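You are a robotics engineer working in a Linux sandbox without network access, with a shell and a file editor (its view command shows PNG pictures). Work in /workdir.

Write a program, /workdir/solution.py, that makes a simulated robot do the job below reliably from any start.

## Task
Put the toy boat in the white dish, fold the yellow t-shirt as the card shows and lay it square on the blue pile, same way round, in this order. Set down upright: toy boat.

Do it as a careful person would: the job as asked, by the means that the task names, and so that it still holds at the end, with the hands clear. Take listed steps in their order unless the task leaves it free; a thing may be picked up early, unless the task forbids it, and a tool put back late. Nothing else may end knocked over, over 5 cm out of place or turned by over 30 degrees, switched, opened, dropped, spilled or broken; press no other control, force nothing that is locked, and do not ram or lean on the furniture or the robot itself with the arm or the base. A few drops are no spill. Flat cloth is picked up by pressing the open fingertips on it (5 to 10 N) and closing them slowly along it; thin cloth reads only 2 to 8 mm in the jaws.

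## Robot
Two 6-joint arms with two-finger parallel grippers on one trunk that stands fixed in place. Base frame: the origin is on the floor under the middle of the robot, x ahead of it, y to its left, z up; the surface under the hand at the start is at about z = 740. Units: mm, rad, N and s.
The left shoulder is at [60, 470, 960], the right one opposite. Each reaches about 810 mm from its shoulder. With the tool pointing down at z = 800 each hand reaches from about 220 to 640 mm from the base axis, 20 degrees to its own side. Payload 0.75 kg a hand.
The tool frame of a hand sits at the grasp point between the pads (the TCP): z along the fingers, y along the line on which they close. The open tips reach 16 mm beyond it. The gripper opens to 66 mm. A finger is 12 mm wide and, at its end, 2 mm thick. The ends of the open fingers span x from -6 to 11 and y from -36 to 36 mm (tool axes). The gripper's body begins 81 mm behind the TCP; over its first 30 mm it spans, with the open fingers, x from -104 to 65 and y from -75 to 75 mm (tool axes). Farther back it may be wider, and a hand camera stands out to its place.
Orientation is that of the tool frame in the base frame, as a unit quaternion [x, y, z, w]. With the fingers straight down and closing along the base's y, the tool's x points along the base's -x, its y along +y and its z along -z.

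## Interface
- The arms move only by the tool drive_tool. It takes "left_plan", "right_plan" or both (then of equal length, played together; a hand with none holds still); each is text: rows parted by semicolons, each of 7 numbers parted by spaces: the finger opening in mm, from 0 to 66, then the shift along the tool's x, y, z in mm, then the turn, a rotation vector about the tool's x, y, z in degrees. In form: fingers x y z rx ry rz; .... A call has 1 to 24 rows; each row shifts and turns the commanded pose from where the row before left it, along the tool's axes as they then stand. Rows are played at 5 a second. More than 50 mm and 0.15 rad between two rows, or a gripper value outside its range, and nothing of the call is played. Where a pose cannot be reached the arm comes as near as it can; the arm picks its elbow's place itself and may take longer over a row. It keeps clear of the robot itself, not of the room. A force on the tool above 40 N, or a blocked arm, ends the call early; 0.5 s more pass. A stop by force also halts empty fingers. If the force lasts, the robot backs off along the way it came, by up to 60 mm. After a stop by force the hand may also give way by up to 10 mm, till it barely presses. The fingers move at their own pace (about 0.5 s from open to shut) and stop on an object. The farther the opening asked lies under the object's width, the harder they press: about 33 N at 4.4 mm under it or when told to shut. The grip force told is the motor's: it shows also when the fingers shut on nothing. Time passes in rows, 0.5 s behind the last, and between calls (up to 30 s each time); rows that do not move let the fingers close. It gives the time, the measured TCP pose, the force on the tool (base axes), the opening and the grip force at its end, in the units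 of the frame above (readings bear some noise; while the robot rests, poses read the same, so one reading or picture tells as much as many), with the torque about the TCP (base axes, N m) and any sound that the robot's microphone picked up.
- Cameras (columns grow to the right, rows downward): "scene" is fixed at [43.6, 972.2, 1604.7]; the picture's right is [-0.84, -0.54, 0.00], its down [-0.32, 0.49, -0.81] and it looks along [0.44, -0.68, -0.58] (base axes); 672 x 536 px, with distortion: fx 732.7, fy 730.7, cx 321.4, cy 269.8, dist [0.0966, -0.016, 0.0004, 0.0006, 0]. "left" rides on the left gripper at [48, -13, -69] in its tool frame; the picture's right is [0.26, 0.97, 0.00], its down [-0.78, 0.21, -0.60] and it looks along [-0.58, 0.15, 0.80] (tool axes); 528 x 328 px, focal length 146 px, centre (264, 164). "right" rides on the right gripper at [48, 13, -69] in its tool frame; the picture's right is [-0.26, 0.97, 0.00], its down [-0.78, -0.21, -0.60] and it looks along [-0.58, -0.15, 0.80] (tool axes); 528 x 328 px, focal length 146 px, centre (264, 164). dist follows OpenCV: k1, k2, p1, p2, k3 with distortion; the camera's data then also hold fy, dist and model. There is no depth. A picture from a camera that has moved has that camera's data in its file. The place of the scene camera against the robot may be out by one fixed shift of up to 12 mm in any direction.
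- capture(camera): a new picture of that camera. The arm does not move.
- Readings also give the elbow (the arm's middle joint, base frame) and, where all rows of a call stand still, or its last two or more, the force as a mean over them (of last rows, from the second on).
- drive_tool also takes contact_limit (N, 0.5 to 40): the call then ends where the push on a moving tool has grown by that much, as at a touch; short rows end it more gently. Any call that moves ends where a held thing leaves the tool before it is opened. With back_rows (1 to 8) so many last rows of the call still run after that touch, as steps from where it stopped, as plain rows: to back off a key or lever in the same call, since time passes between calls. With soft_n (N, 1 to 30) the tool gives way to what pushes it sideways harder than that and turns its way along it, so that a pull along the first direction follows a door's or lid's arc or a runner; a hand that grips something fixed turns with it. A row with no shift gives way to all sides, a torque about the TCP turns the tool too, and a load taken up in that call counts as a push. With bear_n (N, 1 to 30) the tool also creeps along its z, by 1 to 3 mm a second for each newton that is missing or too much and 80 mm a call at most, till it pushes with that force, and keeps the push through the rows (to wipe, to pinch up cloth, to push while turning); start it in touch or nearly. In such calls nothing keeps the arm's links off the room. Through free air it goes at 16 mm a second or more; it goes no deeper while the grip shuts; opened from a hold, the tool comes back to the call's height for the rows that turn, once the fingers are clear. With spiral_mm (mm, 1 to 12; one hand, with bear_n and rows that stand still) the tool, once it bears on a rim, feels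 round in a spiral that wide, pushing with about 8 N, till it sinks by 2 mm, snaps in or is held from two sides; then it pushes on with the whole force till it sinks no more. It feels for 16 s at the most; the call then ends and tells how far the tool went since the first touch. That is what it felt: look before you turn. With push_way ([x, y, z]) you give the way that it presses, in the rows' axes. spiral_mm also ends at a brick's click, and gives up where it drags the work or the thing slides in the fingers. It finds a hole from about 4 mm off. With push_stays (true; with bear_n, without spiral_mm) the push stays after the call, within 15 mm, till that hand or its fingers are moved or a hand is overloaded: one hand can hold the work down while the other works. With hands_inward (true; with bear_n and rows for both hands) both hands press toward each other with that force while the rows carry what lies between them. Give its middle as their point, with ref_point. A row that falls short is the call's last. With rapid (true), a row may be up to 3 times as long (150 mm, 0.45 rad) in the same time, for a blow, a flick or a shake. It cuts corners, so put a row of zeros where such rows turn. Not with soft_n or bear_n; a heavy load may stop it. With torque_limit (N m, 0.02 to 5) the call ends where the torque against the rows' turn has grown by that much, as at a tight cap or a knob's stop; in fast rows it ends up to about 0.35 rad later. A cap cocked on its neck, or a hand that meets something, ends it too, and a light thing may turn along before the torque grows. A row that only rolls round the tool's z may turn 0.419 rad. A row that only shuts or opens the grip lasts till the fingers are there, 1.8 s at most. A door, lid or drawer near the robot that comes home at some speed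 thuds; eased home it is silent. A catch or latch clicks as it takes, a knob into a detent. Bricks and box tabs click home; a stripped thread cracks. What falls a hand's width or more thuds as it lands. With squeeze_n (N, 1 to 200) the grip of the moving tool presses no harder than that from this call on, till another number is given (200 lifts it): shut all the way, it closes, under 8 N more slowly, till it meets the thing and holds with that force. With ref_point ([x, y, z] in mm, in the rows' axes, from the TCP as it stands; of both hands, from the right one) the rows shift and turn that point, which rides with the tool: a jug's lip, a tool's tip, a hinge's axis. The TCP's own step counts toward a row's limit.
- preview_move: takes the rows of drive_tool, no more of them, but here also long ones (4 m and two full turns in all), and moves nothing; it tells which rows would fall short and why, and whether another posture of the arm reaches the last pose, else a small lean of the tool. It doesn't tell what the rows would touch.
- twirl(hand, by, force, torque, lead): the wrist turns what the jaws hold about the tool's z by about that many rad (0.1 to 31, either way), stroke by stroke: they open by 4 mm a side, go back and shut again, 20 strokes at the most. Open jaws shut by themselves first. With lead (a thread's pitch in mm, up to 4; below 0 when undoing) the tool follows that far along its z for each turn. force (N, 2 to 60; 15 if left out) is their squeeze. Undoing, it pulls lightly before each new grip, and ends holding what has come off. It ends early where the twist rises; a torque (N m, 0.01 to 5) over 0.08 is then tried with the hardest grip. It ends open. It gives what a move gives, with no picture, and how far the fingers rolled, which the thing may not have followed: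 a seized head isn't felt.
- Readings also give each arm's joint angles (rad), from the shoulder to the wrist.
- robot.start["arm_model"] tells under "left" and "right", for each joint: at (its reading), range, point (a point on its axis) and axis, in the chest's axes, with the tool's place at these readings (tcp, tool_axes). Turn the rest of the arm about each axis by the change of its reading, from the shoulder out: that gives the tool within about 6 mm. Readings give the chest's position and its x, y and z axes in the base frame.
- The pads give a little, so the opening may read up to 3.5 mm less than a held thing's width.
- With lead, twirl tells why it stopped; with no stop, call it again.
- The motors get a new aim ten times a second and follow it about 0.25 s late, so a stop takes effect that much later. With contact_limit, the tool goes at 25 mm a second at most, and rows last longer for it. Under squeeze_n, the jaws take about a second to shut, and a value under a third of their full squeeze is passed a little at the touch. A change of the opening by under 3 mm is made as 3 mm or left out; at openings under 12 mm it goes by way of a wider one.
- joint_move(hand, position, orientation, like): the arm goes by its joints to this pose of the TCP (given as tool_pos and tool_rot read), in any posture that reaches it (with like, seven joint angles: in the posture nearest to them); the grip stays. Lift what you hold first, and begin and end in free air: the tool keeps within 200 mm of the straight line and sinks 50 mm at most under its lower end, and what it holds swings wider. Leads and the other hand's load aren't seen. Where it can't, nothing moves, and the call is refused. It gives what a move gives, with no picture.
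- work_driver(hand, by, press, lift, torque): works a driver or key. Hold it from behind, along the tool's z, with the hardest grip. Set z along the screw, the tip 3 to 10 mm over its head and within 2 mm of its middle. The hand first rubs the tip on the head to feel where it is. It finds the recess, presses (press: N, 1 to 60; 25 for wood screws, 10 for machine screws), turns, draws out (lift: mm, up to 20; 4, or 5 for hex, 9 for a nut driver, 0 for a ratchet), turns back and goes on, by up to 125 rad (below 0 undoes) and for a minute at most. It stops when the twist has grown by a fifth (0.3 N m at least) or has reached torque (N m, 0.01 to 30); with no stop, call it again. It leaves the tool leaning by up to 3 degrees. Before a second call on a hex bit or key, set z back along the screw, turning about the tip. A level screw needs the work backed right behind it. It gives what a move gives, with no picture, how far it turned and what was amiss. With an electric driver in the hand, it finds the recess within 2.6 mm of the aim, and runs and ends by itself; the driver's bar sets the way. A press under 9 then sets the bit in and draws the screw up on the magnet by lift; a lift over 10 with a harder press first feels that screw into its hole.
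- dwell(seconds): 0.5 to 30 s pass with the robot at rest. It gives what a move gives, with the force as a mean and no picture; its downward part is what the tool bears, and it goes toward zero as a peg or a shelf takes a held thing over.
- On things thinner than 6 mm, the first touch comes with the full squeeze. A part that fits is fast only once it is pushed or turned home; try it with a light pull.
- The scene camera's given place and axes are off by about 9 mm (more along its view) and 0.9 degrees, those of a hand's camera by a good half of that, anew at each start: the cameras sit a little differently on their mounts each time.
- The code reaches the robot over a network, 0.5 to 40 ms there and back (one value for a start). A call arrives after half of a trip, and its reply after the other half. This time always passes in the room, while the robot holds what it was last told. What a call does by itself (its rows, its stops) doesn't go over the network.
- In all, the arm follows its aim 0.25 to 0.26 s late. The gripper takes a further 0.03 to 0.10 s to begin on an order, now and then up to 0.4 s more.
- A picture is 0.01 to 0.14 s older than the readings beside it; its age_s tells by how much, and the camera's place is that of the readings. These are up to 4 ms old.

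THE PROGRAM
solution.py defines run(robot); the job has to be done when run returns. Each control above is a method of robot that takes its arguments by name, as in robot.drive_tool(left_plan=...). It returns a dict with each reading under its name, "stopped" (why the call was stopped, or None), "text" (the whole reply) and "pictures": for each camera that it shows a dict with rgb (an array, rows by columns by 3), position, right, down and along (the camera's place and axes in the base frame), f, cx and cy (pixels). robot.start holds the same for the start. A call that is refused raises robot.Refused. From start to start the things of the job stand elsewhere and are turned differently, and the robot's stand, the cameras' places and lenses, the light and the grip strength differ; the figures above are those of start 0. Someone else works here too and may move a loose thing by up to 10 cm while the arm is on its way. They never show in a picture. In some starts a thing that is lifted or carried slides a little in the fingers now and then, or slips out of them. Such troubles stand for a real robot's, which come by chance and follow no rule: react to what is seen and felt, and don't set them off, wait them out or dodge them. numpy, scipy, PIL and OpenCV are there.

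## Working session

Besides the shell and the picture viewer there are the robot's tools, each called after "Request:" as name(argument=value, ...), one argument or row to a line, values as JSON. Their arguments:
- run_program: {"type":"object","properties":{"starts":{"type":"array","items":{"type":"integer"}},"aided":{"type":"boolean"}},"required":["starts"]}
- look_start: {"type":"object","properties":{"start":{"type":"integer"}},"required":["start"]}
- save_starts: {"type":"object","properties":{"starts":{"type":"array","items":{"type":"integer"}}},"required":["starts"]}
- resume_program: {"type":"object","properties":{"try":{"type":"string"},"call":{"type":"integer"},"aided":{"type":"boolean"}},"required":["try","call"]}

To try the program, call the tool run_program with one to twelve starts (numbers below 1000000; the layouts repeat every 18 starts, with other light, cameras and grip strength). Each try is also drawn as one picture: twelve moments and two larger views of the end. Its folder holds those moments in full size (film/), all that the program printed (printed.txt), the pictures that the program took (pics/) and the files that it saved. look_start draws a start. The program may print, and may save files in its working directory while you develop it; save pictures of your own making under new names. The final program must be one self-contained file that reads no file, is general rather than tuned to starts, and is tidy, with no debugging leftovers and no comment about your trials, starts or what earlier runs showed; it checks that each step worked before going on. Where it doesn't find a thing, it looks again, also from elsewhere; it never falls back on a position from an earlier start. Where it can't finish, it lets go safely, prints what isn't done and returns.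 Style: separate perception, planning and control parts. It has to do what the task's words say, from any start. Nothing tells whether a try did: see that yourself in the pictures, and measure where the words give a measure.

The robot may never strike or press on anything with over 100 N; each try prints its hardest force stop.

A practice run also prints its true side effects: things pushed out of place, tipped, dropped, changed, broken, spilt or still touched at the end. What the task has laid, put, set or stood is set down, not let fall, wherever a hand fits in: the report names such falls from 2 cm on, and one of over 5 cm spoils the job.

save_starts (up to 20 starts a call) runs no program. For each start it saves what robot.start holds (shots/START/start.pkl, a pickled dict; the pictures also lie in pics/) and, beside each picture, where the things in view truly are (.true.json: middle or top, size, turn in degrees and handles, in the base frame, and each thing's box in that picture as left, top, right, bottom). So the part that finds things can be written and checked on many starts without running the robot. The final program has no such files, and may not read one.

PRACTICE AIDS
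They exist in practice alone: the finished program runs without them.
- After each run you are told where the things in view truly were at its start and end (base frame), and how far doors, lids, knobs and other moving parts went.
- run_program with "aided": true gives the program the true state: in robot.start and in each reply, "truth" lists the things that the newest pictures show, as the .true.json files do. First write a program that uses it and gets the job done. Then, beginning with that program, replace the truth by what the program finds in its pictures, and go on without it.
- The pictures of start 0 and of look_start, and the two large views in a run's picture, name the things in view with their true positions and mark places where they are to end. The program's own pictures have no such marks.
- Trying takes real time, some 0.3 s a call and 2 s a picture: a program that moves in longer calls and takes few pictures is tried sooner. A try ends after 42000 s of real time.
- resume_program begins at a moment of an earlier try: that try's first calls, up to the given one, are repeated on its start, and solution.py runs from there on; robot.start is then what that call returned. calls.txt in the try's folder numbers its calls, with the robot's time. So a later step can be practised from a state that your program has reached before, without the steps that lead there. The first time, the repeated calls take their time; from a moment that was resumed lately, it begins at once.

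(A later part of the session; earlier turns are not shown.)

```bash
cd /workdir/dev; cat src/p50_plan.py src/p60_job.py
```

```text
# ======================================================================================
# Planning: poses of the hands
# ======================================================================================

CAMERA_MOUNT = np.array([48.0, 0.0, -69.0])
DISH_FLOOR, DISH_RIM, BOAT_TOP, HEAP_HEIGHT = 5.0, 22.0, 41.0, 85.0


def least_lean(hand, pose_at, most=1.65):
    """The first of the poses pose_at(lean) that the arm reaches, or None."""
    for lean in np.arange(0.0, most, 0.02):
        pose = pose_at(lean)
        if within_span(hand, pose):
            return pose if reachable(hand, pose) else None
    return None


def headroom(pose, room):
    """How far the gripper's body stays above the table, the pile, the dish with the boat, and the leaning card."""
    points = body_points(pose)
    card_face = TABLE_Z + 3 * (room.card.local(points)[:, 0] + room.card.size[0] / 2)
    in_dish = room.dish.distance(points)
    floor = np.select([room.card.distance(points) < 0, room.pile.distance(points) < 8, in_dish < -15, in_dish < 8],
                      [card_face, PILE_TOP, TABLE_Z + BOAT_TOP, TABLE_Z + DISH_RIM], TABLE_Z)
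    return (points[:, 2] - floor).min()


def finger_room(pose, room):
    """How far open fingertips on the table stay from the dish and the pile."""
    tips = tip_of(pose) + np.outer([-25, 0, 25], pose.R[:, 1])
    return min(thing.distance(tips).min() for thing in (room.dish, room.pile)) - 9 if tips[1, 2] < PILE_TOP - 10 else np.inf


def pinch_choices(room, hand, grasp, z):
    """(cost, pose) with both fingertips level; cheap ones are upright and close along the wanted direction."""
    tip, toward, closing = at_height(grasp.point, z), azimuth(hand, grasp.point), grasp.inward
    yaws, leans = np.meshgrid(closing + np.radians(np.arange(0, 360, 15)), np.arange(-0.6, 0.95, 0.06))
    askew = np.abs(wrap(yaws - toward))
    cost = 0.6 * wrap(2 * (yaws + np.pi / 2 - closing)) ** 2 / 4 + leans ** 2 + 0.01 * askew
    if grasp.facing is not None:
        cost[np.abs(wrap(yaws - grasp.facing)) > 1.2] = np.inf
    setback = np.moveaxis(direction(yaws) * np.sin(leans), 0, -1) * (WRIST_TO_TCP + TCP_TO_TIP)
    cost[(norm(tip[:2] - SHOULDER[hand][:2] - setback) > WRIST_SPAN) | (askew > 2.1)] = np.inf
    choices = []
    for k in np.flatnonzero(np.isfinite(cost)):
        pose = tip_pose(tip, tool_axes(yaws.flat[k], leans.flat[k]))
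        clear = min(headroom(pose, room), finger_room(pose, room)) if reachable(hand, pose) else 0.0
        if clear > 2:
            choices.append((cost.flat[k] + 0.05 * max(16 - clear, 0), pose))
    return sorted(choices, key=lambda choice: choice[0])


def pinch_poses(room, grasps, z, holding={}):
    """Poses for one or two hands that pinch, clear of each other and of a hand that is holding; or None."""
    choices = {hand: pinch_choices(room, hand, grasp, z) for hand, grasp in grasps.items()}
    if len(grasps) + len(holding) > 1:
        choices = {hand: own[:40] + own[40::4] for hand, own in choices.items()}
    choices.update({hand: [(0.0, pose)] for hand, pose in holding.items()})
    for choice in sorted(itertools.product(*choices.values()), key=lambda pair: sum(c[0] for c in pair)):
        poses = [pose for _, pose in choice]
        if len(poses) == 1 or hand_gap(*poses) > 16:
            return dict(zip(grasps, poses))
    return None


def eased(room, grasps, way):
    """The grasps, each moved a little in a direction if that gives the hands much better poses."""
    def option(hand, by):
        grasp = grasps[hand]._replace(point=grasps[hand].point + direction(way) * by)
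        return 0.015 * by + min((cost for cost, _ in pinch_choices(room, hand, grasp, TABLE_Z)[2:]), default=np.inf), grasp

    pairs = itertools.product(*([option(hand, by) for by in range(0, 49, 12)] for hand in HANDS))
    ranked = [{"left": left, "right": right} for (_, left), (_, right) in sorted(pairs, key=lambda pair: pair[0][0] + pair[1][0])]
    return next((pair for pair in ranked[:12] if pinch_poses(room, pair, TABLE_Z)), ranked[0])


def off_the_things(room, grasp):
    """The grasp moved into the cloth as far as it takes for the fingers to miss the pile and the dish."""
    for inset in np.arange(0.0, 61.0, 5.0):
        point = inside(grasp, inset).point
        if room.pile.distance(point) > 36 and room.dish.distance(point) > 24 and point[0] > 212:
            return inside(grasp, inset)
    return None


def inside(grasp, inset, turn=0.0):
    return grasp._replace(point=grasp.point + direction(grasp.inward) * inset, inward=grasp.inward + turn)


def view_pose(hand, target, distance, yaw=None):
    """Has the hand's camera look at a point, or as little short of it as it can, from steeply above."""
    toward = azimuth(hand, target)

    def pose_at(lean, short):
        axes = tool_axes(toward if yaw is None else yaw, lean, toward)
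        sight = axes @ unit([-0.07, 0.0, 1.0])
        return Pose(target - at_height(direction(toward) * short, 0) - sight * distance - axes @ CAMERA_MOUNT, axes)

    for short in range(0, 200, 25):
        pose = least_lean(hand, lambda lean: pose_at(lean, short), 1.2) or made_reachable(hand, pose_at(0.3, short))
        if pose is not None:
            return pose
    raise OutOfReach("a place can't be looked at")


# ======================================================================================
# Planning: the boat
# ======================================================================================

NUDGE = 36.0
FOLDING_GROUND = [(200, -100), (450, 90), (570, 10), (650, -120), (680, -280), (400, -480), (200, -400)]

Berth = namedtuple("Berth", "centre z yaw cost")
Carry = namedtuple("Carry", "hand take stand")


def boat_grip(hand, tip, yaw, pitch):
    """A pose that closes across a hull lying along `yaw`, rolled only as far as the reach demands."""
    side = yaw + np.copysign(np.pi / 2, wrap(azimuth(hand, tip) - yaw))
    roll_axis = np.array([np.sin(side), -np.cos(side), 0.0])
    return least_lean(hand, lambda roll: tip_pose(tip + UP * 20 * np.sin(roll),
                                                  from_rotvec(roll_axis * roll) @ tool_axes(yaw, pitch)), 0.6)


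def plan_boat_carry(hand, boat, berths):
    """Poses to take the boat and to stand it in one of the berths, with the jaws as level as can be."""
    hold = np.array([-0.1 * boat.size[0], 0.0])
    best, best_cost = None, np.inf
    for flip, pitch in itertools.product((0, np.pi), np.arange(0.0, 0.8, 0.1)):
        take = boat_grip(hand, at_height(boat.world(hold), TABLE_Z + 5), boat.yaw + flip, pitch)
        if take is None or abs(wrap(boat.yaw + flip - azimuth(hand, boat.centre))) > 2.0:
            continue
        for berth, nod in itertools.product(berths, (0.0, -0.15, 0.15, -0.3, 0.3)):
            cost = take.R[2, 1] ** 2 + 0.1 * pitch ** 2 + nod ** 2 + berth.cost
            if cost < best_cost:
                tip = at_height(berth.centre + turned(hold, berth.yaw - flip), berth.z + 5 + 20 * abs(nod))
                stand = boat_grip(hand, tip, berth.yaw, pitch + nod)
                if stand is not None and cost + stand.R[2, 1] ** 2 < best_cost:
                    best, best_cost = Carry(hand, take, stand), cost + stand.R[2, 1] ** 2
    return best


def plan_boat(room, shirt, boat):
    """Straight into the dish if one hand can do that well, else first to where the other takes over."""
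    nearest = nearest_hand(room.dish.centre)
    direct = plan_boat_carry(nearest, boat, dish_berths(nearest, room.dish))
    if direct is not None and abs(direct.take.R[2, 1]) < 0.2:
        return direct
    return plan_boat_carry(other(nearest), boat, handover_berths(other(nearest), room, shirt, boat)) or direct


def dish_berths(hand, dish):
    return [Berth(dish.centre, TABLE_Z + DISH_FLOOR, azimuth(hand, dish.centre) + off, 0.02 * abs(off))
            for off in (0, -0.3, 0.3, -0.6, 0.6)]


def handover_berths(hand, room, shirt, boat):
    """Free spots on the table where the other hand can take the boat over and go on to the dish."""
    taker, spots = other(hand), ROOM.xy[::5, ::5].reshape(-1, 2)
    heap = ROOM.depth(shirt)
    free = np.minimum.reduce([room.dish.distance(spots), room.pile.distance(spots), -ROOM.sample(heap, spots),
                              room.card.distance(spots) - 40, ROOM.sample(ROOM.depth(ROOM.fill(room.table)), spots)])
    reach = np.maximum(*(norm(spots - SHOULDER[h][:2]) for h in HANDS))
    over_heap = (ROOM.sample(heap, np.linspace(spots, room.dish.centre, 8)) > 0).mean(axis=0)
    way = norm(spots - boat.centre) + norm(spots - room.dish.centre)
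    cost = (np.maximum(reach - 600, 0) + 6 * np.maximum(45 - free, 0) + 0.5 * way + 400 * over_heap) / 1000
    berths = []
    for index in np.argsort(cost)[:12]:
        spot = spots[index]
        lean = max(norm(spot - SHOULDER[taker][:2]) - 560, 0) / 220
        for yaw in np.radians(np.arange(-45, 46, 15)):
            roll = lean * np.sin(yaw - azimuth(taker, spot))
            berths.append(Berth(spot, TABLE_Z, yaw, cost[index] + roll ** 2))
    return berths


def plan_dish_nudge(room, shirt, boat):
    """How shut fingers slide a dish that is in the way of the folding a little aside: (hand, first, last); or None.

    They draw it by its far wall from inside, or else push the middle of a side.
    """
    ground, table, heap = (ROOM.depth(mask) for mask in (ROOM.fill(FOLDING_GROUND), ROOM.fill(room.table), shirt))

    def clearance(dish):
        return -ROOM.sample(ground, along_sides(dish, 0)).max()

    def free(points):
        return min(*(thing.distance(points).min() for thing in (room.pile, room.card, boat)),
                   ROOM.sample(table, points).min() - 10, 10 - ROOM.sample(heap, points).max())

    dish, hand = room.dish, nearest_hand(room.dish.centre)
    best, best_score = None, clearance(dish) + 10 if clearance(dish) < 50 else np.inf
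    for spoke, wall in itertools.product(np.mgrid[-1:2, -1:2].reshape(2, -1).T * (DISH_SIZE / 2 - DISH_CORNER), (1, -1)):
        way = turned(unit(spoke), dish.yaw)
        place, touch = dish._replace(centre=dish.centre + way * NUDGE), wall * (norm(spoke) + DISH_CORNER - 2) - 7
        tips = at_height(dish.centre + np.outer([touch - 20, touch + NUDGE + 6], way), TABLE_Z + 12)
        poses = [least_lean(hand, lambda lean: tip_pose(tip, tool_axes(azimuth(hand, tip), lean)), 0.75) for tip in tips]
        if (None in poses or wall < 0 and spoke.all() or free(tips) < 20 or norm(place.centre - SHOULDER[hand][:2]) > 730
                or free(along_sides(place, 0)) < min(free(along_sides(dish, 0)), 12)):
            continue
        if clearance(place) + wall > best_score:
            best, best_score = (hand, *poses), clearance(place) + wall
    return best


def obstacle_heights(room, shirt):
    """How high a carried boat has to be over each cell of the ROOM grid."""
    heights = np.zeros(ROOM.shape)
    for near, height in ((room.dish.distance(ROOM.xy) < 55, DISH_RIM),
                         (room.pile.distance(ROOM.xy) < 55, PILE_TOP - TABLE_Z + 8),
                         (ROOM.depth(shirt) > -35, HEAP_HEIGHT)):
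        heights[near] = np.maximum(heights[near], height)
    return heights


def low_route(start, end, heights):
    """Points from start to end, as (x, y, lift), that go round high things rather than over them."""
    best, best_cost = None, np.inf
    share = np.linspace(0, 1, int(norm(end - start) / 30) + 3)
    for bulge in np.arange(-120, 121, 15):
        points = start + np.outer(share, end - start) + np.outer(np.sin(np.pi * share), left_of(unit(end - start))) * bulge
        lift = ndimage.maximum_filter1d(ROOM.sample(heights, points), 3) + 16
        cost = lift.sum() + abs(bulge)
        if cost < best_cost:
            best, best_cost = np.column_stack([points, lift]), cost
    return best


# ======================================================================================
# The job: looking round
# ======================================================================================

# x, distance to the hand's own side, z, then yaw, lean and its azimuth in degrees inward
SURVEY_VIEWS = [(330, 170, 1090, 0, 8, 0), (400, 170, 1090, 10, 35, 10), (340, 160, 960, -30, 35, -5),
                (460, 190, 970, 45, 25, 50), (400, 320, 1100, 55, 35, 60), (310, 290, 990, 85, 25, 40),
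                (400, 350, 950, 15, 35, 45), (340, 410, 1110, 0, 15, 0), (450, 250, 1060, -25, 25, 10),
                (250, 170, 1070, 10, 0, 0)]
SURVEY_SHIFTS = [(0, 0, 0), (35, 50, 30), (20, -50, 60)]
TRAVEL_STEP = 75.0


def survey_pose(hand, view):
    x, side, z, *angles = view
    yaw, lean, toward = np.radians(angles)
    return Pose(np.array([x, -MIRROR[hand] * side, z], float),
                tool_axes(MIRROR[hand] * yaw, lean, MIRROR[hand] * toward))


def parked(hand):
    return survey_pose(hand, (330, 370, 1000, 15, 0, 0))


class Bench:
    """The robot at its table: arms, cameras and what stands where."""

    def __init__(self, robot):
        self.arms = Arms(robot)
        self.eyes = self.room = None
        self.busy = set()

    def survey(self):
        """Calibrates arms and cameras on a round of pictures, and finds the things in them."""
        arms = self.arms
        for hand in HANDS:
            arms.anchor(hand, survey_pose(hand, SURVEY_VIEWS[0]))
        for shift in SURVEY_SHIFTS:
            shots = []
            for view in SURVEY_VIEWS:
                arms.go({hand: moved(survey_pose(hand, view), np.array(shift)) for hand in HANDS})
                shots += [arms.capture(hand) for hand in HANDS]
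            matches = Matches(shots)
            errors, agreeing = calibrate(matches)
            if agreeing >= 200:
                arms.set_offsets({hand: errors[hand][:6] for hand in HANDS})
                self.eyes = Eyes(arms, shots, errors)
                self.dump = (shots, errors, matches.points())  #DBG
                self.room = find_room(shots, matches.points())
                if self.room is not None:
                    return shots
        raise Trouble("the table, the card, the pile or the dish can't be made out")

    def travel(self, poses, grips={}):
        """Takes empty hands to new poses, high enough over the things; the other hand makes room."""
        arms, poses = self.arms, dict(poses)
        for hand in list(poses):
            if other(hand) not in set(poses) | self.busy and norm(arms.goal[other(hand)].p - poses[hand].p) < 420:
                poses[other(hand)] = parked(other(hand))
        for hand in arms.adrift & set(poses):
            arms.move(Leg({hand: moved(arms.goal[hand], UP * max(TABLE_Z + 150 - arms.goal[hand].p[2], 0))}))
            arms.anchor(hand, arms.goal[hand])
        try:
            self._hop(poses, grips)
        except OutOfReach:
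            self._hop({hand: parked(hand) for hand in poses}, {})
            self._hop(poses, grips)

    def _hop(self, poses, grips):
        arms, legs = self.arms, []
        for share in (0.15, 0.85):
            via = {}
            for hand, pose in poses.items():
                between = blend(arms.goal[hand], pose, share)
                floor = TABLE_Z + min(125, 30 + 0.6 * norm((pose.p - arms.goal[hand].p)[:2]))
                via[hand] = moved(between, UP * max(floor - between.p[2], 0))
            legs.append(Leg(via, grips if share > 0.5 else {}, TRAVEL_STEP))
        arms.move(*legs, Leg(poses, step=40), Leg())

    def look(self, targets, distance, yaw=None):
        """One picture for each hand and its target."""
        self.travel({hand: view_pose(hand, target, distance, yaw) for hand, target in targets.items()},
                    dict.fromkeys(targets, OPEN))
        return [self.eyes.shoot(hand) for hand in targets]

    def withdraw(self):
        self.travel({hand: parked(hand) for hand in HANDS}, dict.fromkeys(HANDS, OPEN))


# ======================================================================================
# The job: the boat
# ======================================================================================

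SEARCH_SPOTS = [(450, -250), (450, 0), (450, 250), (560, -350), (600, -100), (600, 200), (300, -150), (400, -500)]


class BoatJob:
    """Stands the boat in the dish; where one hand can't reach both, the other takes over on the way."""

    def __init__(self, bench, shots):
        self.bench, self.arms = bench, bench.arms
        self.shirt = find_yellow(shots, bench.room, TABLE_Z + 25)
        boat = find_boat(shots, BENCH)
        self.near = boat.centre if boat else np.array(SEARCH_SPOTS[0])
        self.nudged = False

    def locate(self, name, find, near, distance):
        """Measures a thing from close above; if it isn't near, looks all over the table for it."""
        spots, target, close = iter([near, *np.array(SEARCH_SPOTS)]), near, True
        for _ in range(14):
            shots = self.bench.look({nearest_hand(target): at_height(target, DECK_Z)}, distance if close else 380)
            thing = find(shots, Grid.around(target, 150, 1.25) if close else BENCH)
            if thing and close and norm(thing.centre - target) < 40:
                return thing
            target, close = thing.centre if thing else next(spots, None), thing is not None
            if target is None:
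                break
        raise Trouble(f"the {name} can't be found")

    def locate_dish(self):
        room = self.bench.room
        dish = self.locate("dish", lambda shots, grid: find_dish(shots, grid, [room.card, room.pile]), room.dish.centre, 290)
        print('dish', dish, DBG.R.truth.get('white dish', {}).get('centre'))  #DBG
        self.bench.room = room._replace(dish=dish)

    def locate_boat(self):
        boat = self.locate("boat", find_boat, self.near, 220)
        print('boat', boat, DBG.R.truth.get('toy boat', {}).get('centre'))  #DBG
        self.near = boat.centre
        return boat

    def nudge_dish(self, hand, first, last):
        arms = self.arms
        self.bench.travel({hand: moved(first, UP * 45)}, {hand: 30.0})
        if rim_shows(self.bench.eyes.shoot(hand), self.bench.room.dish):
            arms.move(Leg({hand: moved(first, UP * 8)}, {hand: SHUT}, step=12))
            arms.settle([hand])
            arms.move(Leg({hand: first}), Leg({hand: last}, step=7))
            print('nudged', tip_of(first), tip_of(last), arms.tip(hand) - tip_of(last), arms.force[hand])  #DBG
            arms.move(Leg({hand: moved(blend(last, first, 0.4), UP * 50)}, step=15))
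            self.nudged = True

    def take(self, hand, pose):
        arms = self.arms
        self.bench.travel({hand: moved(pose, UP * 40)}, {hand: 52.0})
        arms.move(Leg({hand: moved(pose, UP * 6)}, step=20))
        arms.settle([hand])
        arms.move(Leg({hand: pose}), Leg(grips={hand: SHUT}), squeeze_n=20)
        print('grip', arms.opening[hand], arms.tip(hand) - tip_of(pose))  #DBG
        if arms.opening[hand] < 12:
            raise Mishap("the fingers missed the boat")

    def bring(self, hand, start, end):
        """Carries the boat low over the table, to just above where it is to stand."""
        route = low_route(tip_of(start)[:2], tip_of(end)[:2], obstacle_heights(self.bench.room, self.shirt))
        joints = np.linspace(inverse(hand, start), inverse(hand, end), len(route))
        held = self.arms.move(*(Leg({hand: tip_pose([x, y, TABLE_Z + 8 + lift], forward(hand, q).R)}, step=35)
                                for q, (x, y, lift) in zip(joints, route)), Leg())
        self.near = self.arms.tip(hand)[:2]
        if not held or self.arms.opening[hand] < 12:
            raise Mishap("the boat slipped or the move was cut short")

    def set_down(self, hand, pose):
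        arms = self.arms
        arms.move(Leg({hand: moved(pose, UP * 12)}, step=20))
        arms.settle([hand])
        arms.move(Leg({hand: moved(pose, -UP * 2)}, step=7), Leg())
        print('down', arms.opening[hand], arms.tip(hand) - tip_of(pose), arms.force[hand])  #DBG

    def let_go(self, hand):
        """Opens the fingers, once whatever they still hold is down."""
        arms = self.arms
        if 12 < arms.opening[hand] < 45 and arms.tip(hand)[2] > TABLE_Z + 30:
            arms.move(Leg({hand: moved(arms.goal[hand], UP * (TABLE_Z + 10 - arms.tip(hand)[2]))}, step=8), contact_limit=6)
        arms.move(Leg(grips={hand: 46.0}), Leg(), Leg({hand: moved(arms.goal[hand], UP * 70)}, step=25), squeeze_n=200)

    def carry(self, hand, take, stand):
        dish = self.bench.room.dish
        self.take(hand, take)
        self.bring(hand, take, stand)
        if dish.distance(tip_of(stand)) < 0 and not rim_shows(self.bench.eyes.shoot(hand), dish):
            print("The dish has been moved.")
            self.bring(hand, stand, take)
            stand = take
        self.set_down(hand, stand)

    def check(self):
        self.locate_dish()
        boat = self.locate_boat()
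        if self.bench.room.dish.distance(boat.centre) > 0:
            raise Trouble("it is seen beside it")
        if not isinstance(boat, UprightBoat):
            raise Trouble("it looks tipped over")

    def run(self):
        for _ in range(10):
            self.locate_dish()
            boat, room = self.locate_boat(), self.bench.room
            if room.dish.distance(boat.corners()).max() < -3:
                return
            nudge = None if self.nudged else plan_dish_nudge(room, self.shirt, boat)
            if nudge:
                self.nudge_dish(*nudge)
                continue
            plan = plan_boat(room, self.shirt, boat)
            if plan is None:
                raise Trouble("the boat or the dish is out of reach")
            try:
                self.carry(*plan)
            except Mishap as mishap:
                print("Trying again:", mishap)
            self.let_go(plan.hand)
        raise Trouble("the boat is not in the dish")
```

```bash
cd /workdir/dev; cat src/p55_clothplan.py src/p70_cloth.py
```

```text
# ======================================================================================
# Planning: where the shirt is laid
# ======================================================================================

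PINCH_REACH = 720.0
EDGE_INSET = 12.0
FOLD_AT = 216.0
PULL = 105.0
HEAP_AREA, OPEN_AREA = 45000.0, 86000.0
ROUNDED_EDGE = np.array([5.0, 12.0])
NEAT_EDGE, NEAT_OVERHANG, NEAT_TURN = 25.0, 15.0, 0.16
SHIRT_FOOTPRINT = traced([(0, 52), (45, 135), (110, 222), (190, 195), (180, 158), (430, 156), (430, -156),
                          (180, -158), (190, -195), (110, -222), (45, -135), (0, -52)], 30)
STRIP_FOOTPRINT = traced([(15, 55), (45, 85), (430, 90), (440, 0), (430, -158), (45, -135), (15, -55)], 30)
STRIP_REACHES = [("left", (420, 70), 672), ("right", (420, -70), 695), ("right", (385, -146), 705)]


def spare_reach(hand, tips):
    """How much farther from its shoulder the hand could bring its fingertips; less so close to the trunk."""
    tips = np.asarray(tips)
    height = tips[..., 2] - TABLE_Z
    most = np.interp(height, [0, 50, 160, 260, 360, 460, 520], [722, 752, 778, 778, 768, 740, 718])
    cramped = np.maximum(270 - 0.3 * height - tips[..., 0], 0) * (tips[..., 2] < TRUNK_TOP)
    return most - 1.7 * cramped - norm(tips[..., :2] - SHOULDER[hand][:2])


def shift_into_reach(tips):
    """The same small shift added to all of {hand: point}, so that the hands get there."""
    shift = np.zeros(3)
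    for _ in range(20):
        for hand, tip in tips.items():
            spare = spare_reach(hand, tip + shift)
            shift[:2] -= 0.5 * min(spare, 0) * unit(spare_reach(hand, tip + shift + np.eye(2, 3)) - spare)
            shift[0] += max(215 - (tip + shift)[0], 0) * (tip[2] < TRUNK_TOP + 20)
    return {hand: tip + shift for hand, tip in tips.items()}


def free_table(room):
    """For each cell of the ROOM grid, how far cloth lying there is from harm."""
    return np.minimum.reduce([room.pile.distance(ROOM.xy), room.dish.distance(ROOM.xy) - 12,
                              room.card.distance(ROOM.xy) - 10, ROOM.depth(ROOM.fill(room.table)) + 30,
                              ROOM.xy[..., 0] - TRUNK_FACE])


def margins(room, origins, yaw, footprint, reaches):
    """For each origin, the room to spare round a footprint and in the (hand, point, distance) reaches."""
    spare = [ROOM.sample(free_table(room), origins[:, None] + turned(footprint, yaw), -100.0).min(axis=1)]
    spare += [most - norm(origins + turned(point, yaw) - SHOULDER[hand][:2]) for hand, point, most in reaches]
    return -10 * np.logaddexp.reduce(-np.array(spare) / 10)


def best_frame(room, grid, yaws, footprint, reaches):
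    """Of the frames with an origin on the grid and one of the yaws (degrees), the one with most to spare, and how much."""
    origins, yaws = grid.xy.reshape(-1, 2), np.radians(yaws)
    spare = np.array([margins(room, origins, yaw, footprint, reaches) for yaw in yaws])
    best_yaw, best_origin = np.unravel_index(spare.argmax(), spare.shape)
    print('best_frame', origins[best_origin], np.degrees(yaws[best_yaw]), spare.max())  #DBG
    return Frame(origins[best_origin], yaws[best_yaw]), spare.max()


def plan_open_lay(room):
    """Where a shirt that hangs from two tips first touches the table; it is laid from there along -u."""
    footprint = traced([(-350, 250), (-290, 250), (-240, 175), (-90, 175), (-90, -175), (-240, -175),
                        (-290, -250), (-350, -250)], 30)
    return best_frame(room, Grid((480, -340), (660, 0), 10), np.arange(-15, 31, 5), footprint,
                      [("left", (0, 200), 735), ("right", (0, -200), 735),
                       ("left", (-110, 150), 690), ("right", (-110, -150), 690)])[0]


def plan_hem_swap(room):
    """Where the hem is put down so that either hand reaches either corner; u points away from the body."""
    footprint = traced([(20, 170), (20, -170), (-250, -170), (-250, 170), (20, 170)], 30)
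    return best_frame(room, Grid((340, -140), (460, 60), 10), np.arange(70, 101, 5), footprint,
                      [(hand, (0, v), PINCH_REACH) for hand in HANDS for v in (-150, 150)] + [("left", (-180, 150), 750)])[0]


def plan_sleeve_grasps(cloth, room, outward, luck):
    """The two tips of the cloth that are likeliest its sleeves: sharp, far apart and away from the hem.

    A heap's largest lobe is rather the collar. Laid down, a shirt has what hung lowest farthest `outward`:
    the hem if it lies open, a sleeve if it lies doubled. `luck` varies the choice.
    """
    tips, hem, area = cloth.tips(0.06), cloth.stitched_edge(), CLOTH.area(cloth.mask)
    worth = np.array([400 * sharpness + luck() for _, _, sharpness in tips])
    points = np.array([tip for tip, _, _ in tips]).reshape(-1, 2)
    end = (cloth.points @ outward).max()
    broad = np.ptp(cloth.points[cloth.points @ outward > end - 60] @ left_of(outward)) > 165
    hem_ahead = np.sum(hem @ outward > end - 100)
    hem_aside = len(hem) >= 28 and hem_ahead < 0.7 * len(hem)
    if len(tips) < 2:
        return None
    if area < HEAP_AREA:
        worth[np.argmin([np.sum(norm(cloth.points - point) < 100) for point in points])] -= 120
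    elif broad and not hem_aside and (area > OPEN_AREA or hem_ahead > 35):
        worth -= np.interp(end - points @ outward, [130, 220], [300, 0])
    else:
        from_hem = np.minimum(cKDTree(hem).query(points)[0], 250) if hem_aside else 0.0
        worth[np.argmax(points @ outward + worth + 0.5 * from_hem)] += 330

    def score(pair):
        left, right = points[list(pair)]
        return worth[list(pair)].sum() + norm(left - right) + 0.1 * (left - right)[1]

    for pair in sorted(itertools.permutations(range(len(tips)), 2), key=score, reverse=True):
        grasps = {hand: off_the_things(room, Grasp(points[k] + direction(tips[k][1]) * 16, tips[k][1]))
                  for hand, k in zip(HANDS, pair)}
        if None not in grasps.values() and takeable(room, grasps):
            return grasps
    return None


def plan_hem_grasps(cloth, room, frame, face_up):
    """The hem's corners, each for the hand that has to hold it if the shirt is to be laid face down; or None."""
    corners = {}
    for hand in HANDS:
        side = MIRROR[hand] if face_up else -MIRROR[hand]
        outward = frame.yaw + side * np.pi / 4
        near = norm(cloth.points - frame.world((LENGTH, side * HALF_WIDTH))) < 110
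        if not near.any():
            return None
        corners[hand] = Grasp(cloth.farthest(direction(outward), near, 24), outward + np.pi)
    grasps = {hand: off_the_things(room, corner) for hand, corner in corners.items()}
    wide = norm(corners["left"].point - corners["right"].point) > 1.6 * HALF_WIDTH
    return grasps if wide and None not in grasps.values() else None


def takeable(room, grasps):
    """Whether both hands can pinch at their grasps at once, without crossing."""
    apart = grasps["left"].point - grasps["right"].point
    return (all(norm(grasp.point - SHOULDER[hand][:2]) < PINCH_REACH for hand, grasp in grasps.items())
            and apart[1] > -80 and norm(apart) > 140 and pinch_poses(room, grasps, TABLE_Z) is not None)


def fold_line(u):
    """How far from the shirt's middle its sides are folded in. The hem's half is narrower, to stay hidden."""
    return np.interp(u, [150, 420], [93, 80])


def folded_in(point):
    """Where a pinched point of the shirt's side has to be taken, with what the pinch and the bend use up."""
    u, v = point
    return np.array([u - 2, np.sign(v) * (fold_line(u) - 26 - 0.44 * (abs(v) - fold_line(u)))])


def plan_strip(room, frame, sleeve):
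    """Where to draw the shirt by its left side, so that both hands reach what the later folds need.

    A long pull is best, as it unrolls a right sleeve that lies tucked under.
    """
    shifts = Grid((-40, 0), (70, 150), 5).xy.reshape(-1, 2)
    best, best_score = frame, -np.inf
    for turn in np.radians(np.arange(-6, 11, 2)):
        pulls = shifts[(np.abs(shifts[:, 0]) <= 10 + 0.6 * shifts[:, 1]) & (shifts[:, 1] + turn * LENGTH >= 0)]
        origins, yaw = frame.world(pulls), frame.yaw + turn
        hem_down = spare_reach("left", at_height(origins + turned((40, 66), yaw), TABLE_Z + 44))
        off_dish = room.dish.distance(origins[:, None] + turned(SIDE_SEAM + (20, 0), yaw)).min(axis=1) - 8
        off_trunk = [(origins[:, 0] - 235) / 3, (origins[:, 0] + turned(sleeve, yaw)[0] - 212) / 1.5]
        spares = [margins(room, origins, yaw, STRIP_FOOTPRINT, STRIP_REACHES), hem_down / 2, off_dish, *off_trunk]
        score = np.minimum(spares, 0).sum(axis=0) - np.abs(pulls - (0, PULL)) @ (0.05, 0.2) - 40 * abs(turn)
        if score.max() > best_score:
            best, best_score = Frame(origins[score.argmax()], yaw), score.max()
    print('strip', frame, frame.local(best.centre), round(np.degrees(best.yaw - frame.yaw)), round(best_score))  #DBG
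    return best


def hem_path(frame, tip, yaw):
    """Points that take a pinched corner of the hem over toward the collar.

    Jaws that close across the strip leave a loop of slack, so such a hand stops earlier.
    """
    start, v = frame.local(tip)
    end = 2 * (FOLD_AT + 16 + 30 * np.cos(yaw - frame.yaw) ** 2) - start
    share, heights = np.array([0.04, 0.2, 0.45, 0.68, 0.88, 1.0]), np.array([30, 80, 112, 112, 76, 44])
    return np.column_stack([frame.world([(start + (end - start) * t, v) for t in share]), TABLE_Z + heights])


def plan_fold_grasps(cloth, package):
    """Where the hands take the package by its fold: near enough to the sides to catch the flaps as well."""
    local, grasps = package.local(cloth.points), {}
    for hand in HANDS:
        side = -MIRROR[hand]
        v = side * (np.percentile(side * local[np.abs(local[:, 0] - package.size[0] / 2 + 45) < 15, 1], 99) - 23)
        u = local[np.abs(local[:, 1] - v) < 8, 0].max() - 19
        grasps[hand] = Grasp(package.world((u, v)), package.yaw + np.pi, package.yaw - side * np.pi / 2)
    return grasps


def laying_paths(frame, package, grasps):
    """For each hand, the (u, v, height) on the pile that lay the hanging package down taut, collar first."""
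    grips = {hand: (frame.local(grasp.point)[0] + 6, package.local(grasp.point)[1] - 4 * MIRROR[hand])
             for hand, grasp in grasps.items()}
    collar = 55 + np.mean([length for length, _ in grips.values()]) / 2
    paths = {}
    for hand, (length, v) in grips.items():
        first, last = collar - 9, collar - length
        paths[hand] = np.array([(first + 6, v, length + 36), (first, v, length + 4), ((first + last) / 2, v, length / 2 + 12),
                                (last + 16, v, 44), (last, v, 20)])
    return paths


def over_pile(pile, points):
    return np.concatenate([pile.world(points[..., :2]), PILE_TOP + points[..., 2:]], axis=-1)


def plan_pile_place(pile, paths):
    """The pile, shifted to its right as far as it takes for both hands to follow their paths over it."""
    for aside in np.arange(0.0, 240.0, 4.0):
        place = pile._replace(centre=pile.world((0, -aside)))
        if all(spare_reach(hand, over_pile(place, path)).min() >= 0 for hand, path in paths.items()):
            return place
    raise Trouble("the pile is out of reach")


def pushing_poses(pile, place):
    """First and last pose of two spread fingertips that push the pile sideways to a place, and square with it."""
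    way = np.sign(pile.local(place.centre)[1])
    axes = tool_axes(place.yaw - np.pi / 2, -0.35 * way)
    touch = -way * (place.size[1] / 2 + 11)
    return [tip_pose(at_height(point, TABLE_Z + 13), axes)
            for point in (pile.world((4, touch - 26 * way)), place.world((4, touch + 4 * way)))]


def worst_flaw(cloth, neckline, pile):
    """What is least neat about a shirt on the pile: (its share of what the task allows, what it is)."""
    package = folded_box(cloth.mask, pile.yaw)
    target = Box(pile.world((3, 0)), pile.yaw, pile.size + ROUNDED_EDGE)
    edges = target.distance(along_sides(package, 0).mean(axis=0))
    sides = cloth.depth(target.world([(u, side * target.size[1] / 2) for u in range(-70, 61, 10) for side in (1, -1)]))
    front_up = neckline is not None and len(cloth.emblem) > 20 and package.local(cloth.emblem)[:, 0].mean() < 0
    off_middle = abs((neckline - package.centre) @ left_of(direction(pile.yaw))) if front_up else np.inf
    flaws = [(np.abs(package.size - target.size).max() / NEAT_EDGE, "it is not the size of the others"),
             (max(*np.abs(edges), *sides, *(-0.6 * sides)) / NEAT_EDGE, "its edges are not on the pile's"),
             (abs(package.yaw - pile.yaw) / NEAT_TURN, "it doesn't lie square on the pile"),
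             (package.distance(cloth.points).max() / NEAT_OVERHANG, "something sticks out"),
             (off_middle / NEAT_EDGE, "its collar doesn't show in the middle")]
    print('  size', package.size - target.size, 'edges', edges, 'sides', sides.min(), sides.max(), 'neck', neckline is not None and package.local(neckline), np.array([f[0] * 100 for f in flaws]))  #DBG
    return max(flaws)


def plan_flat_lay(room):
    """The shirt's frame for folding: the hands must reach its hem, also once it has been drawn to the left."""
    def plan(pull):
        offset = pull * direction(1.3)
        return best_frame(room, Grid((200, -420), (330, -200), 6), np.arange(16, 44, 3),
                          np.vstack([SHIRT_FOOTPRINT, STRIP_FOOTPRINT + offset]),
                          [("left", (10, 146), 725), ("left", (415, 140), PINCH_REACH), ("right", (420, -146), PINCH_REACH)]
                          + [(hand, offset + point, most + 25) for hand, point, most in STRIP_REACHES])

    return max(map(plan, (110, 80, 50)), key=lambda option: min(option[1], 5))[0]


# ======================================================================================
# The job: handling cloth
# ======================================================================================

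MIDDLE = np.array([400.0, -120.0])
EMPTY, THIN_PINCH = 0.85, 1.5


class ClothHands:
    """Pinches, carries and lets go of cloth with one hand or both.

    `tips` and `axes` hold where the last planned leg leaves each hand that grips the cloth.
    """

    def __init__(self, bench):
        self.bench, self.arms = bench, bench.arms
        self.tips, self.axes = {}, {}

    def _press_and_shut(self, poses, opening, firmly, spared):
        """Presses the open fingertips on the cloth and shuts them; leaning ones slide ahead as they press.

        The hands follow the closing jaws, so that these draw in no cloth from the `spared` direction.
        """
        arms = self.arms
        poses = {hand: moved(pose, at_height(pose.R[:, 2], 0) * -15) for hand, pose in poses.items()}
        self.bench.travel({h: moved(pose, UP * 45) for h, pose in poses.items()}, dict.fromkeys(poses, opening))
        arms.move(Leg({h: moved(pose, UP * 16) for h, pose in poses.items()}, step=15))
        if any(arms.tip(hand)[2] > tip_of(pose)[2] + 32 for hand, pose in poses.items()):
            raise Mishap("something is in the fingers' way")
        arms.settle(list(poses), tries=1)
        arms.move(Leg({h: moved(pose, -UP * 2) for h, pose in poses.items()}, step=9))
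        arms.move(Leg(grips=dict.fromkeys(poses, opening), rows=4), bear_n=10.0 if firmly else 7.0)
        t0 = arms.time  #DBG
        steps = np.linspace(opening, SHUT, int(np.ceil(opening / (6 if firmly else 9))) + 1)[1:]
        easing = 0.4 if firmly else 1.1
        follow = {h: at_height(spared, 0) * abs(pose.R[:2, 1] @ spared) / 2 for h, pose in poses.items()}
        arms.move(*(Leg({h: moved(pose, UP * (easing * k - 1) + follow[h] * (opening - grip)) for h, pose in poses.items()},
                        dict.fromkeys(poses, grip)) for k, grip in enumerate([*steps, SHUT])))
        print('  shut %.1f' % (arms.time - t0), *[(h, arms.opening[h], arms.robot.last[h + '_grasp_force'], tip_of(poses[h]), arms.tip(h) - tip_of(poses[h]), round(np.degrees(yaw_of(poses[h].R))), round(np.degrees(np.arccos(-poses[h].R[2, 2])))) for h in poses], 'FIRM' * firmly)  #DBG
        for hand in poses:
            arms.book_creep(hand)
            self.tips[hand], self.axes[hand] = tip_of(arms.goal[hand]), arms.goal[hand].R
        self.bench.busy = set(self.tips)

    def _pinch_poses(self, grasps, z):
        """Poses for both hands, or for one at a time where the grasps lie close; then the first leans out of the way."""
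        room = self.bench.room
        poses = pinch_poses(room, grasps, z, {hand: self.arms.goal[hand] for hand in self.tips})
        if poses is None and all(pinch_choices(room, hand, grasp, z) for hand, grasp in grasps.items()):
            if not self.tips:
                return pinch_poses(room, {"right": grasps["right"]}, z)
            (holder,), (grasp,) = self.tips, grasps.values()
            self.axes[holder] = leaned(self.arms.goal[holder], 0.55, heading(grasp.point - self.tips[holder][:2])).R
            self.carry(self.shift(UP * 20, 15))
            poses = pinch_poses(room, grasps, z, {holder: self.arms.goal[holder]})
        if poses is None:
            raise Mishap("the cloth is out of reach")
        return poses

    def pinch(self, grasps, opening=32.0, z=TABLE_Z, spared=(0, 0)):
        """Pinches up cloth with each hand at its grasp; one that stays empty tries harder, and a little farther in."""
        misses = {hand: 0 for hand in grasps if hand not in self.tips}
        while misses:
            if max(misses.values()) > 2:
                raise Mishap("the fingers don't catch the cloth")
            poses = self._pinch_poses({hand: inside(grasps[hand], 11.0 * count, (0.0, 0.5, -0.5)[count])
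                                       for hand, count in misses.items()}, z)
            count = max(misses[hand] for hand in poses)
            self._press_and_shut(poses, min(opening + 11.0 * count, OPEN), count > 0, spared)
            self.release([hand for hand in poses if self.arms.opening[hand] < THIN_PINCH])
            misses = {hand: count + (hand in poses) for hand, count in misses.items() if hand not in self.tips}

    def leg(self, tips, step=30.0):
        """Takes the fingertips straight to {hand: point}."""
        self.tips.update(tips)
        return [Leg({hand: tip_pose(tip, self.axes[hand]) for hand, tip in tips.items()}, step=step)]

    def shift(self, by, step=30.0):
        return self.leg({hand: tip + by for hand, tip in self.tips.items()}, step)

    def span(self):
        return norm(self.tips["left"] - self.tips["right"])

    def lift_apart(self, height, span):
        """Raises both hands and draws them at least `span` apart."""
        out = unit(self.tips["left"] - self.tips["right"]) * max(span - self.span(), 0) / 2
        return self.leg(shift_into_reach({hand: tip + UP * height - MIRROR[hand] * out for hand, tip in self.tips.items()}))

    def arc(self, ends, heights):
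        """Takes the fingertips to {hand: point} on half an ellipse each, as a page is turned."""
        starts, legs = {hand: self.tips[hand] for hand in ends}, []
        self.axes = {hand: tool_axes(yaw_of(self.axes[hand])) for hand in ends}
        for angle in np.linspace(0, np.pi, 7)[1:]:
            share, tips = (1 - np.cos(angle)) / 2, {}
            for hand, start in starts.items():
                z = np.interp(angle, [0, np.pi / 2], [TABLE_Z + 5, ends[hand][2]]) + heights[hand] * np.sin(angle)
                tips[hand] = at_height(start * (1 - share) + ends[hand] * share, max(z, start[2]) if share < 0.6 else z)
            legs += self.leg(tips, 22)
        return legs

    def pair(self, frame, u, span, z, step, upright=False):
        """Takes both hands to either side of a frame's axis, turning them about their middle."""
        middle, apart = (self.tips["left"] + self.tips["right"]) / 2, self.tips["left"] - self.tips["right"]
        turn = wrap(frame.yaw + np.pi / 2 - heading(apart))
        pieces, legs = int(abs(turn) / 0.35) + 1, []
        for t in np.arange(1, pieces + 1) / pieces:
            half = at_height(direction(heading(apart) + turn * t), 0) * (norm(apart) * (1 - t) + span * t) / 2
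            centre = middle * (1 - t) + at_height(frame.world((u, 0)), z) * t
            tips = shift_into_reach({"left": centre + half, "right": centre - half})
            for hand in HANDS:
                self.axes[hand] = rot_z(turn / pieces) @ self.axes[hand]
                if upright:
                    natural = azimuth(hand, tips[hand])
                    self.axes[hand] = tool_axes(natural + np.clip(wrap(yaw_of(self.axes[hand]) - natural), -0.9, 0.9))
            legs += self.leg(tips, step)
        return legs

    def carry(self, *ways):
        """Plays lists of legs and checks that the cloth is still held."""
        if not self.arms.move(*itertools.chain(*ways)) or any(self.arms.opening[hand] < EMPTY for hand in self.tips):
            raise Mishap("the cloth slipped or the move was cut short")

    def release(self, hands=None, opening=28.0, away={}):
        """Opens the fingers and lifts them off, first a little way aside if `away` says so."""
        arms, hands = self.arms, list(self.tips) if hands is None else hands
        if not hands:
            return
        aside = {hand: moved(arms.goal[hand], at_height(away.get(hand, (0, 0)), 0)) for hand in hands}
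        arms.move(Leg(grips=dict.fromkeys(hands, opening)), Leg(),
                  *(Leg({hand: moved(aside[hand], UP * rise) for hand in hands}, step=step) for rise, step in ((6, 15), (70, 32))))
        for hand in hands:
            del self.tips[hand]
        self.bench.busy = set(self.tips)

    def true_up(self):
        """Works off each hand's sag and their common drift, but not the cloth's pull between them; gives what it added."""
        wanted = dict(self.tips)
        for _ in range(3):
            off = {hand: self.arms.tip(hand) - tip for hand, tip in wanted.items()}
            print('  true up', off)  #DBG
            drift = sum(off.values()) / 2
            if norm(drift[:2]) < 3 and abs((off["left"] - off["right"])[2]) < 2.5:
                break
            self.carry(self.leg({hand: self.tips[hand] - at_height(drift, off[hand][2]) for hand in wanted}))
        return {hand: self.tips[hand] - tip for hand, tip in wanted.items()}

    def put_down(self):
        """Lets go of whatever is held; cloth that hangs is first lowered onto the middle of the table."""
        arms = self.arms
        holding = [hand for hand in self.tips if arms.opening[hand] > EMPTY and arms.tip(hand)[2] > TABLE_Z + 130]
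        if holding:
            hand = max(holding, key=arms.opening.get)
            if other(hand) in self.tips:
                self.release([other(hand)])
            self.bench.travel({other(hand): parked(other(hand))})
            self.axes[hand] = tool_axes(azimuth(hand, MIDDLE))
            arms.move(*self.leg({hand: at_height(MIDDLE + (0, -60), max(arms.tip(hand)[2], TABLE_Z + 300))}),
                      *self.leg({hand: at_height(MIDDLE + (0, 60), TABLE_Z + 50)}))
        self.release()
```

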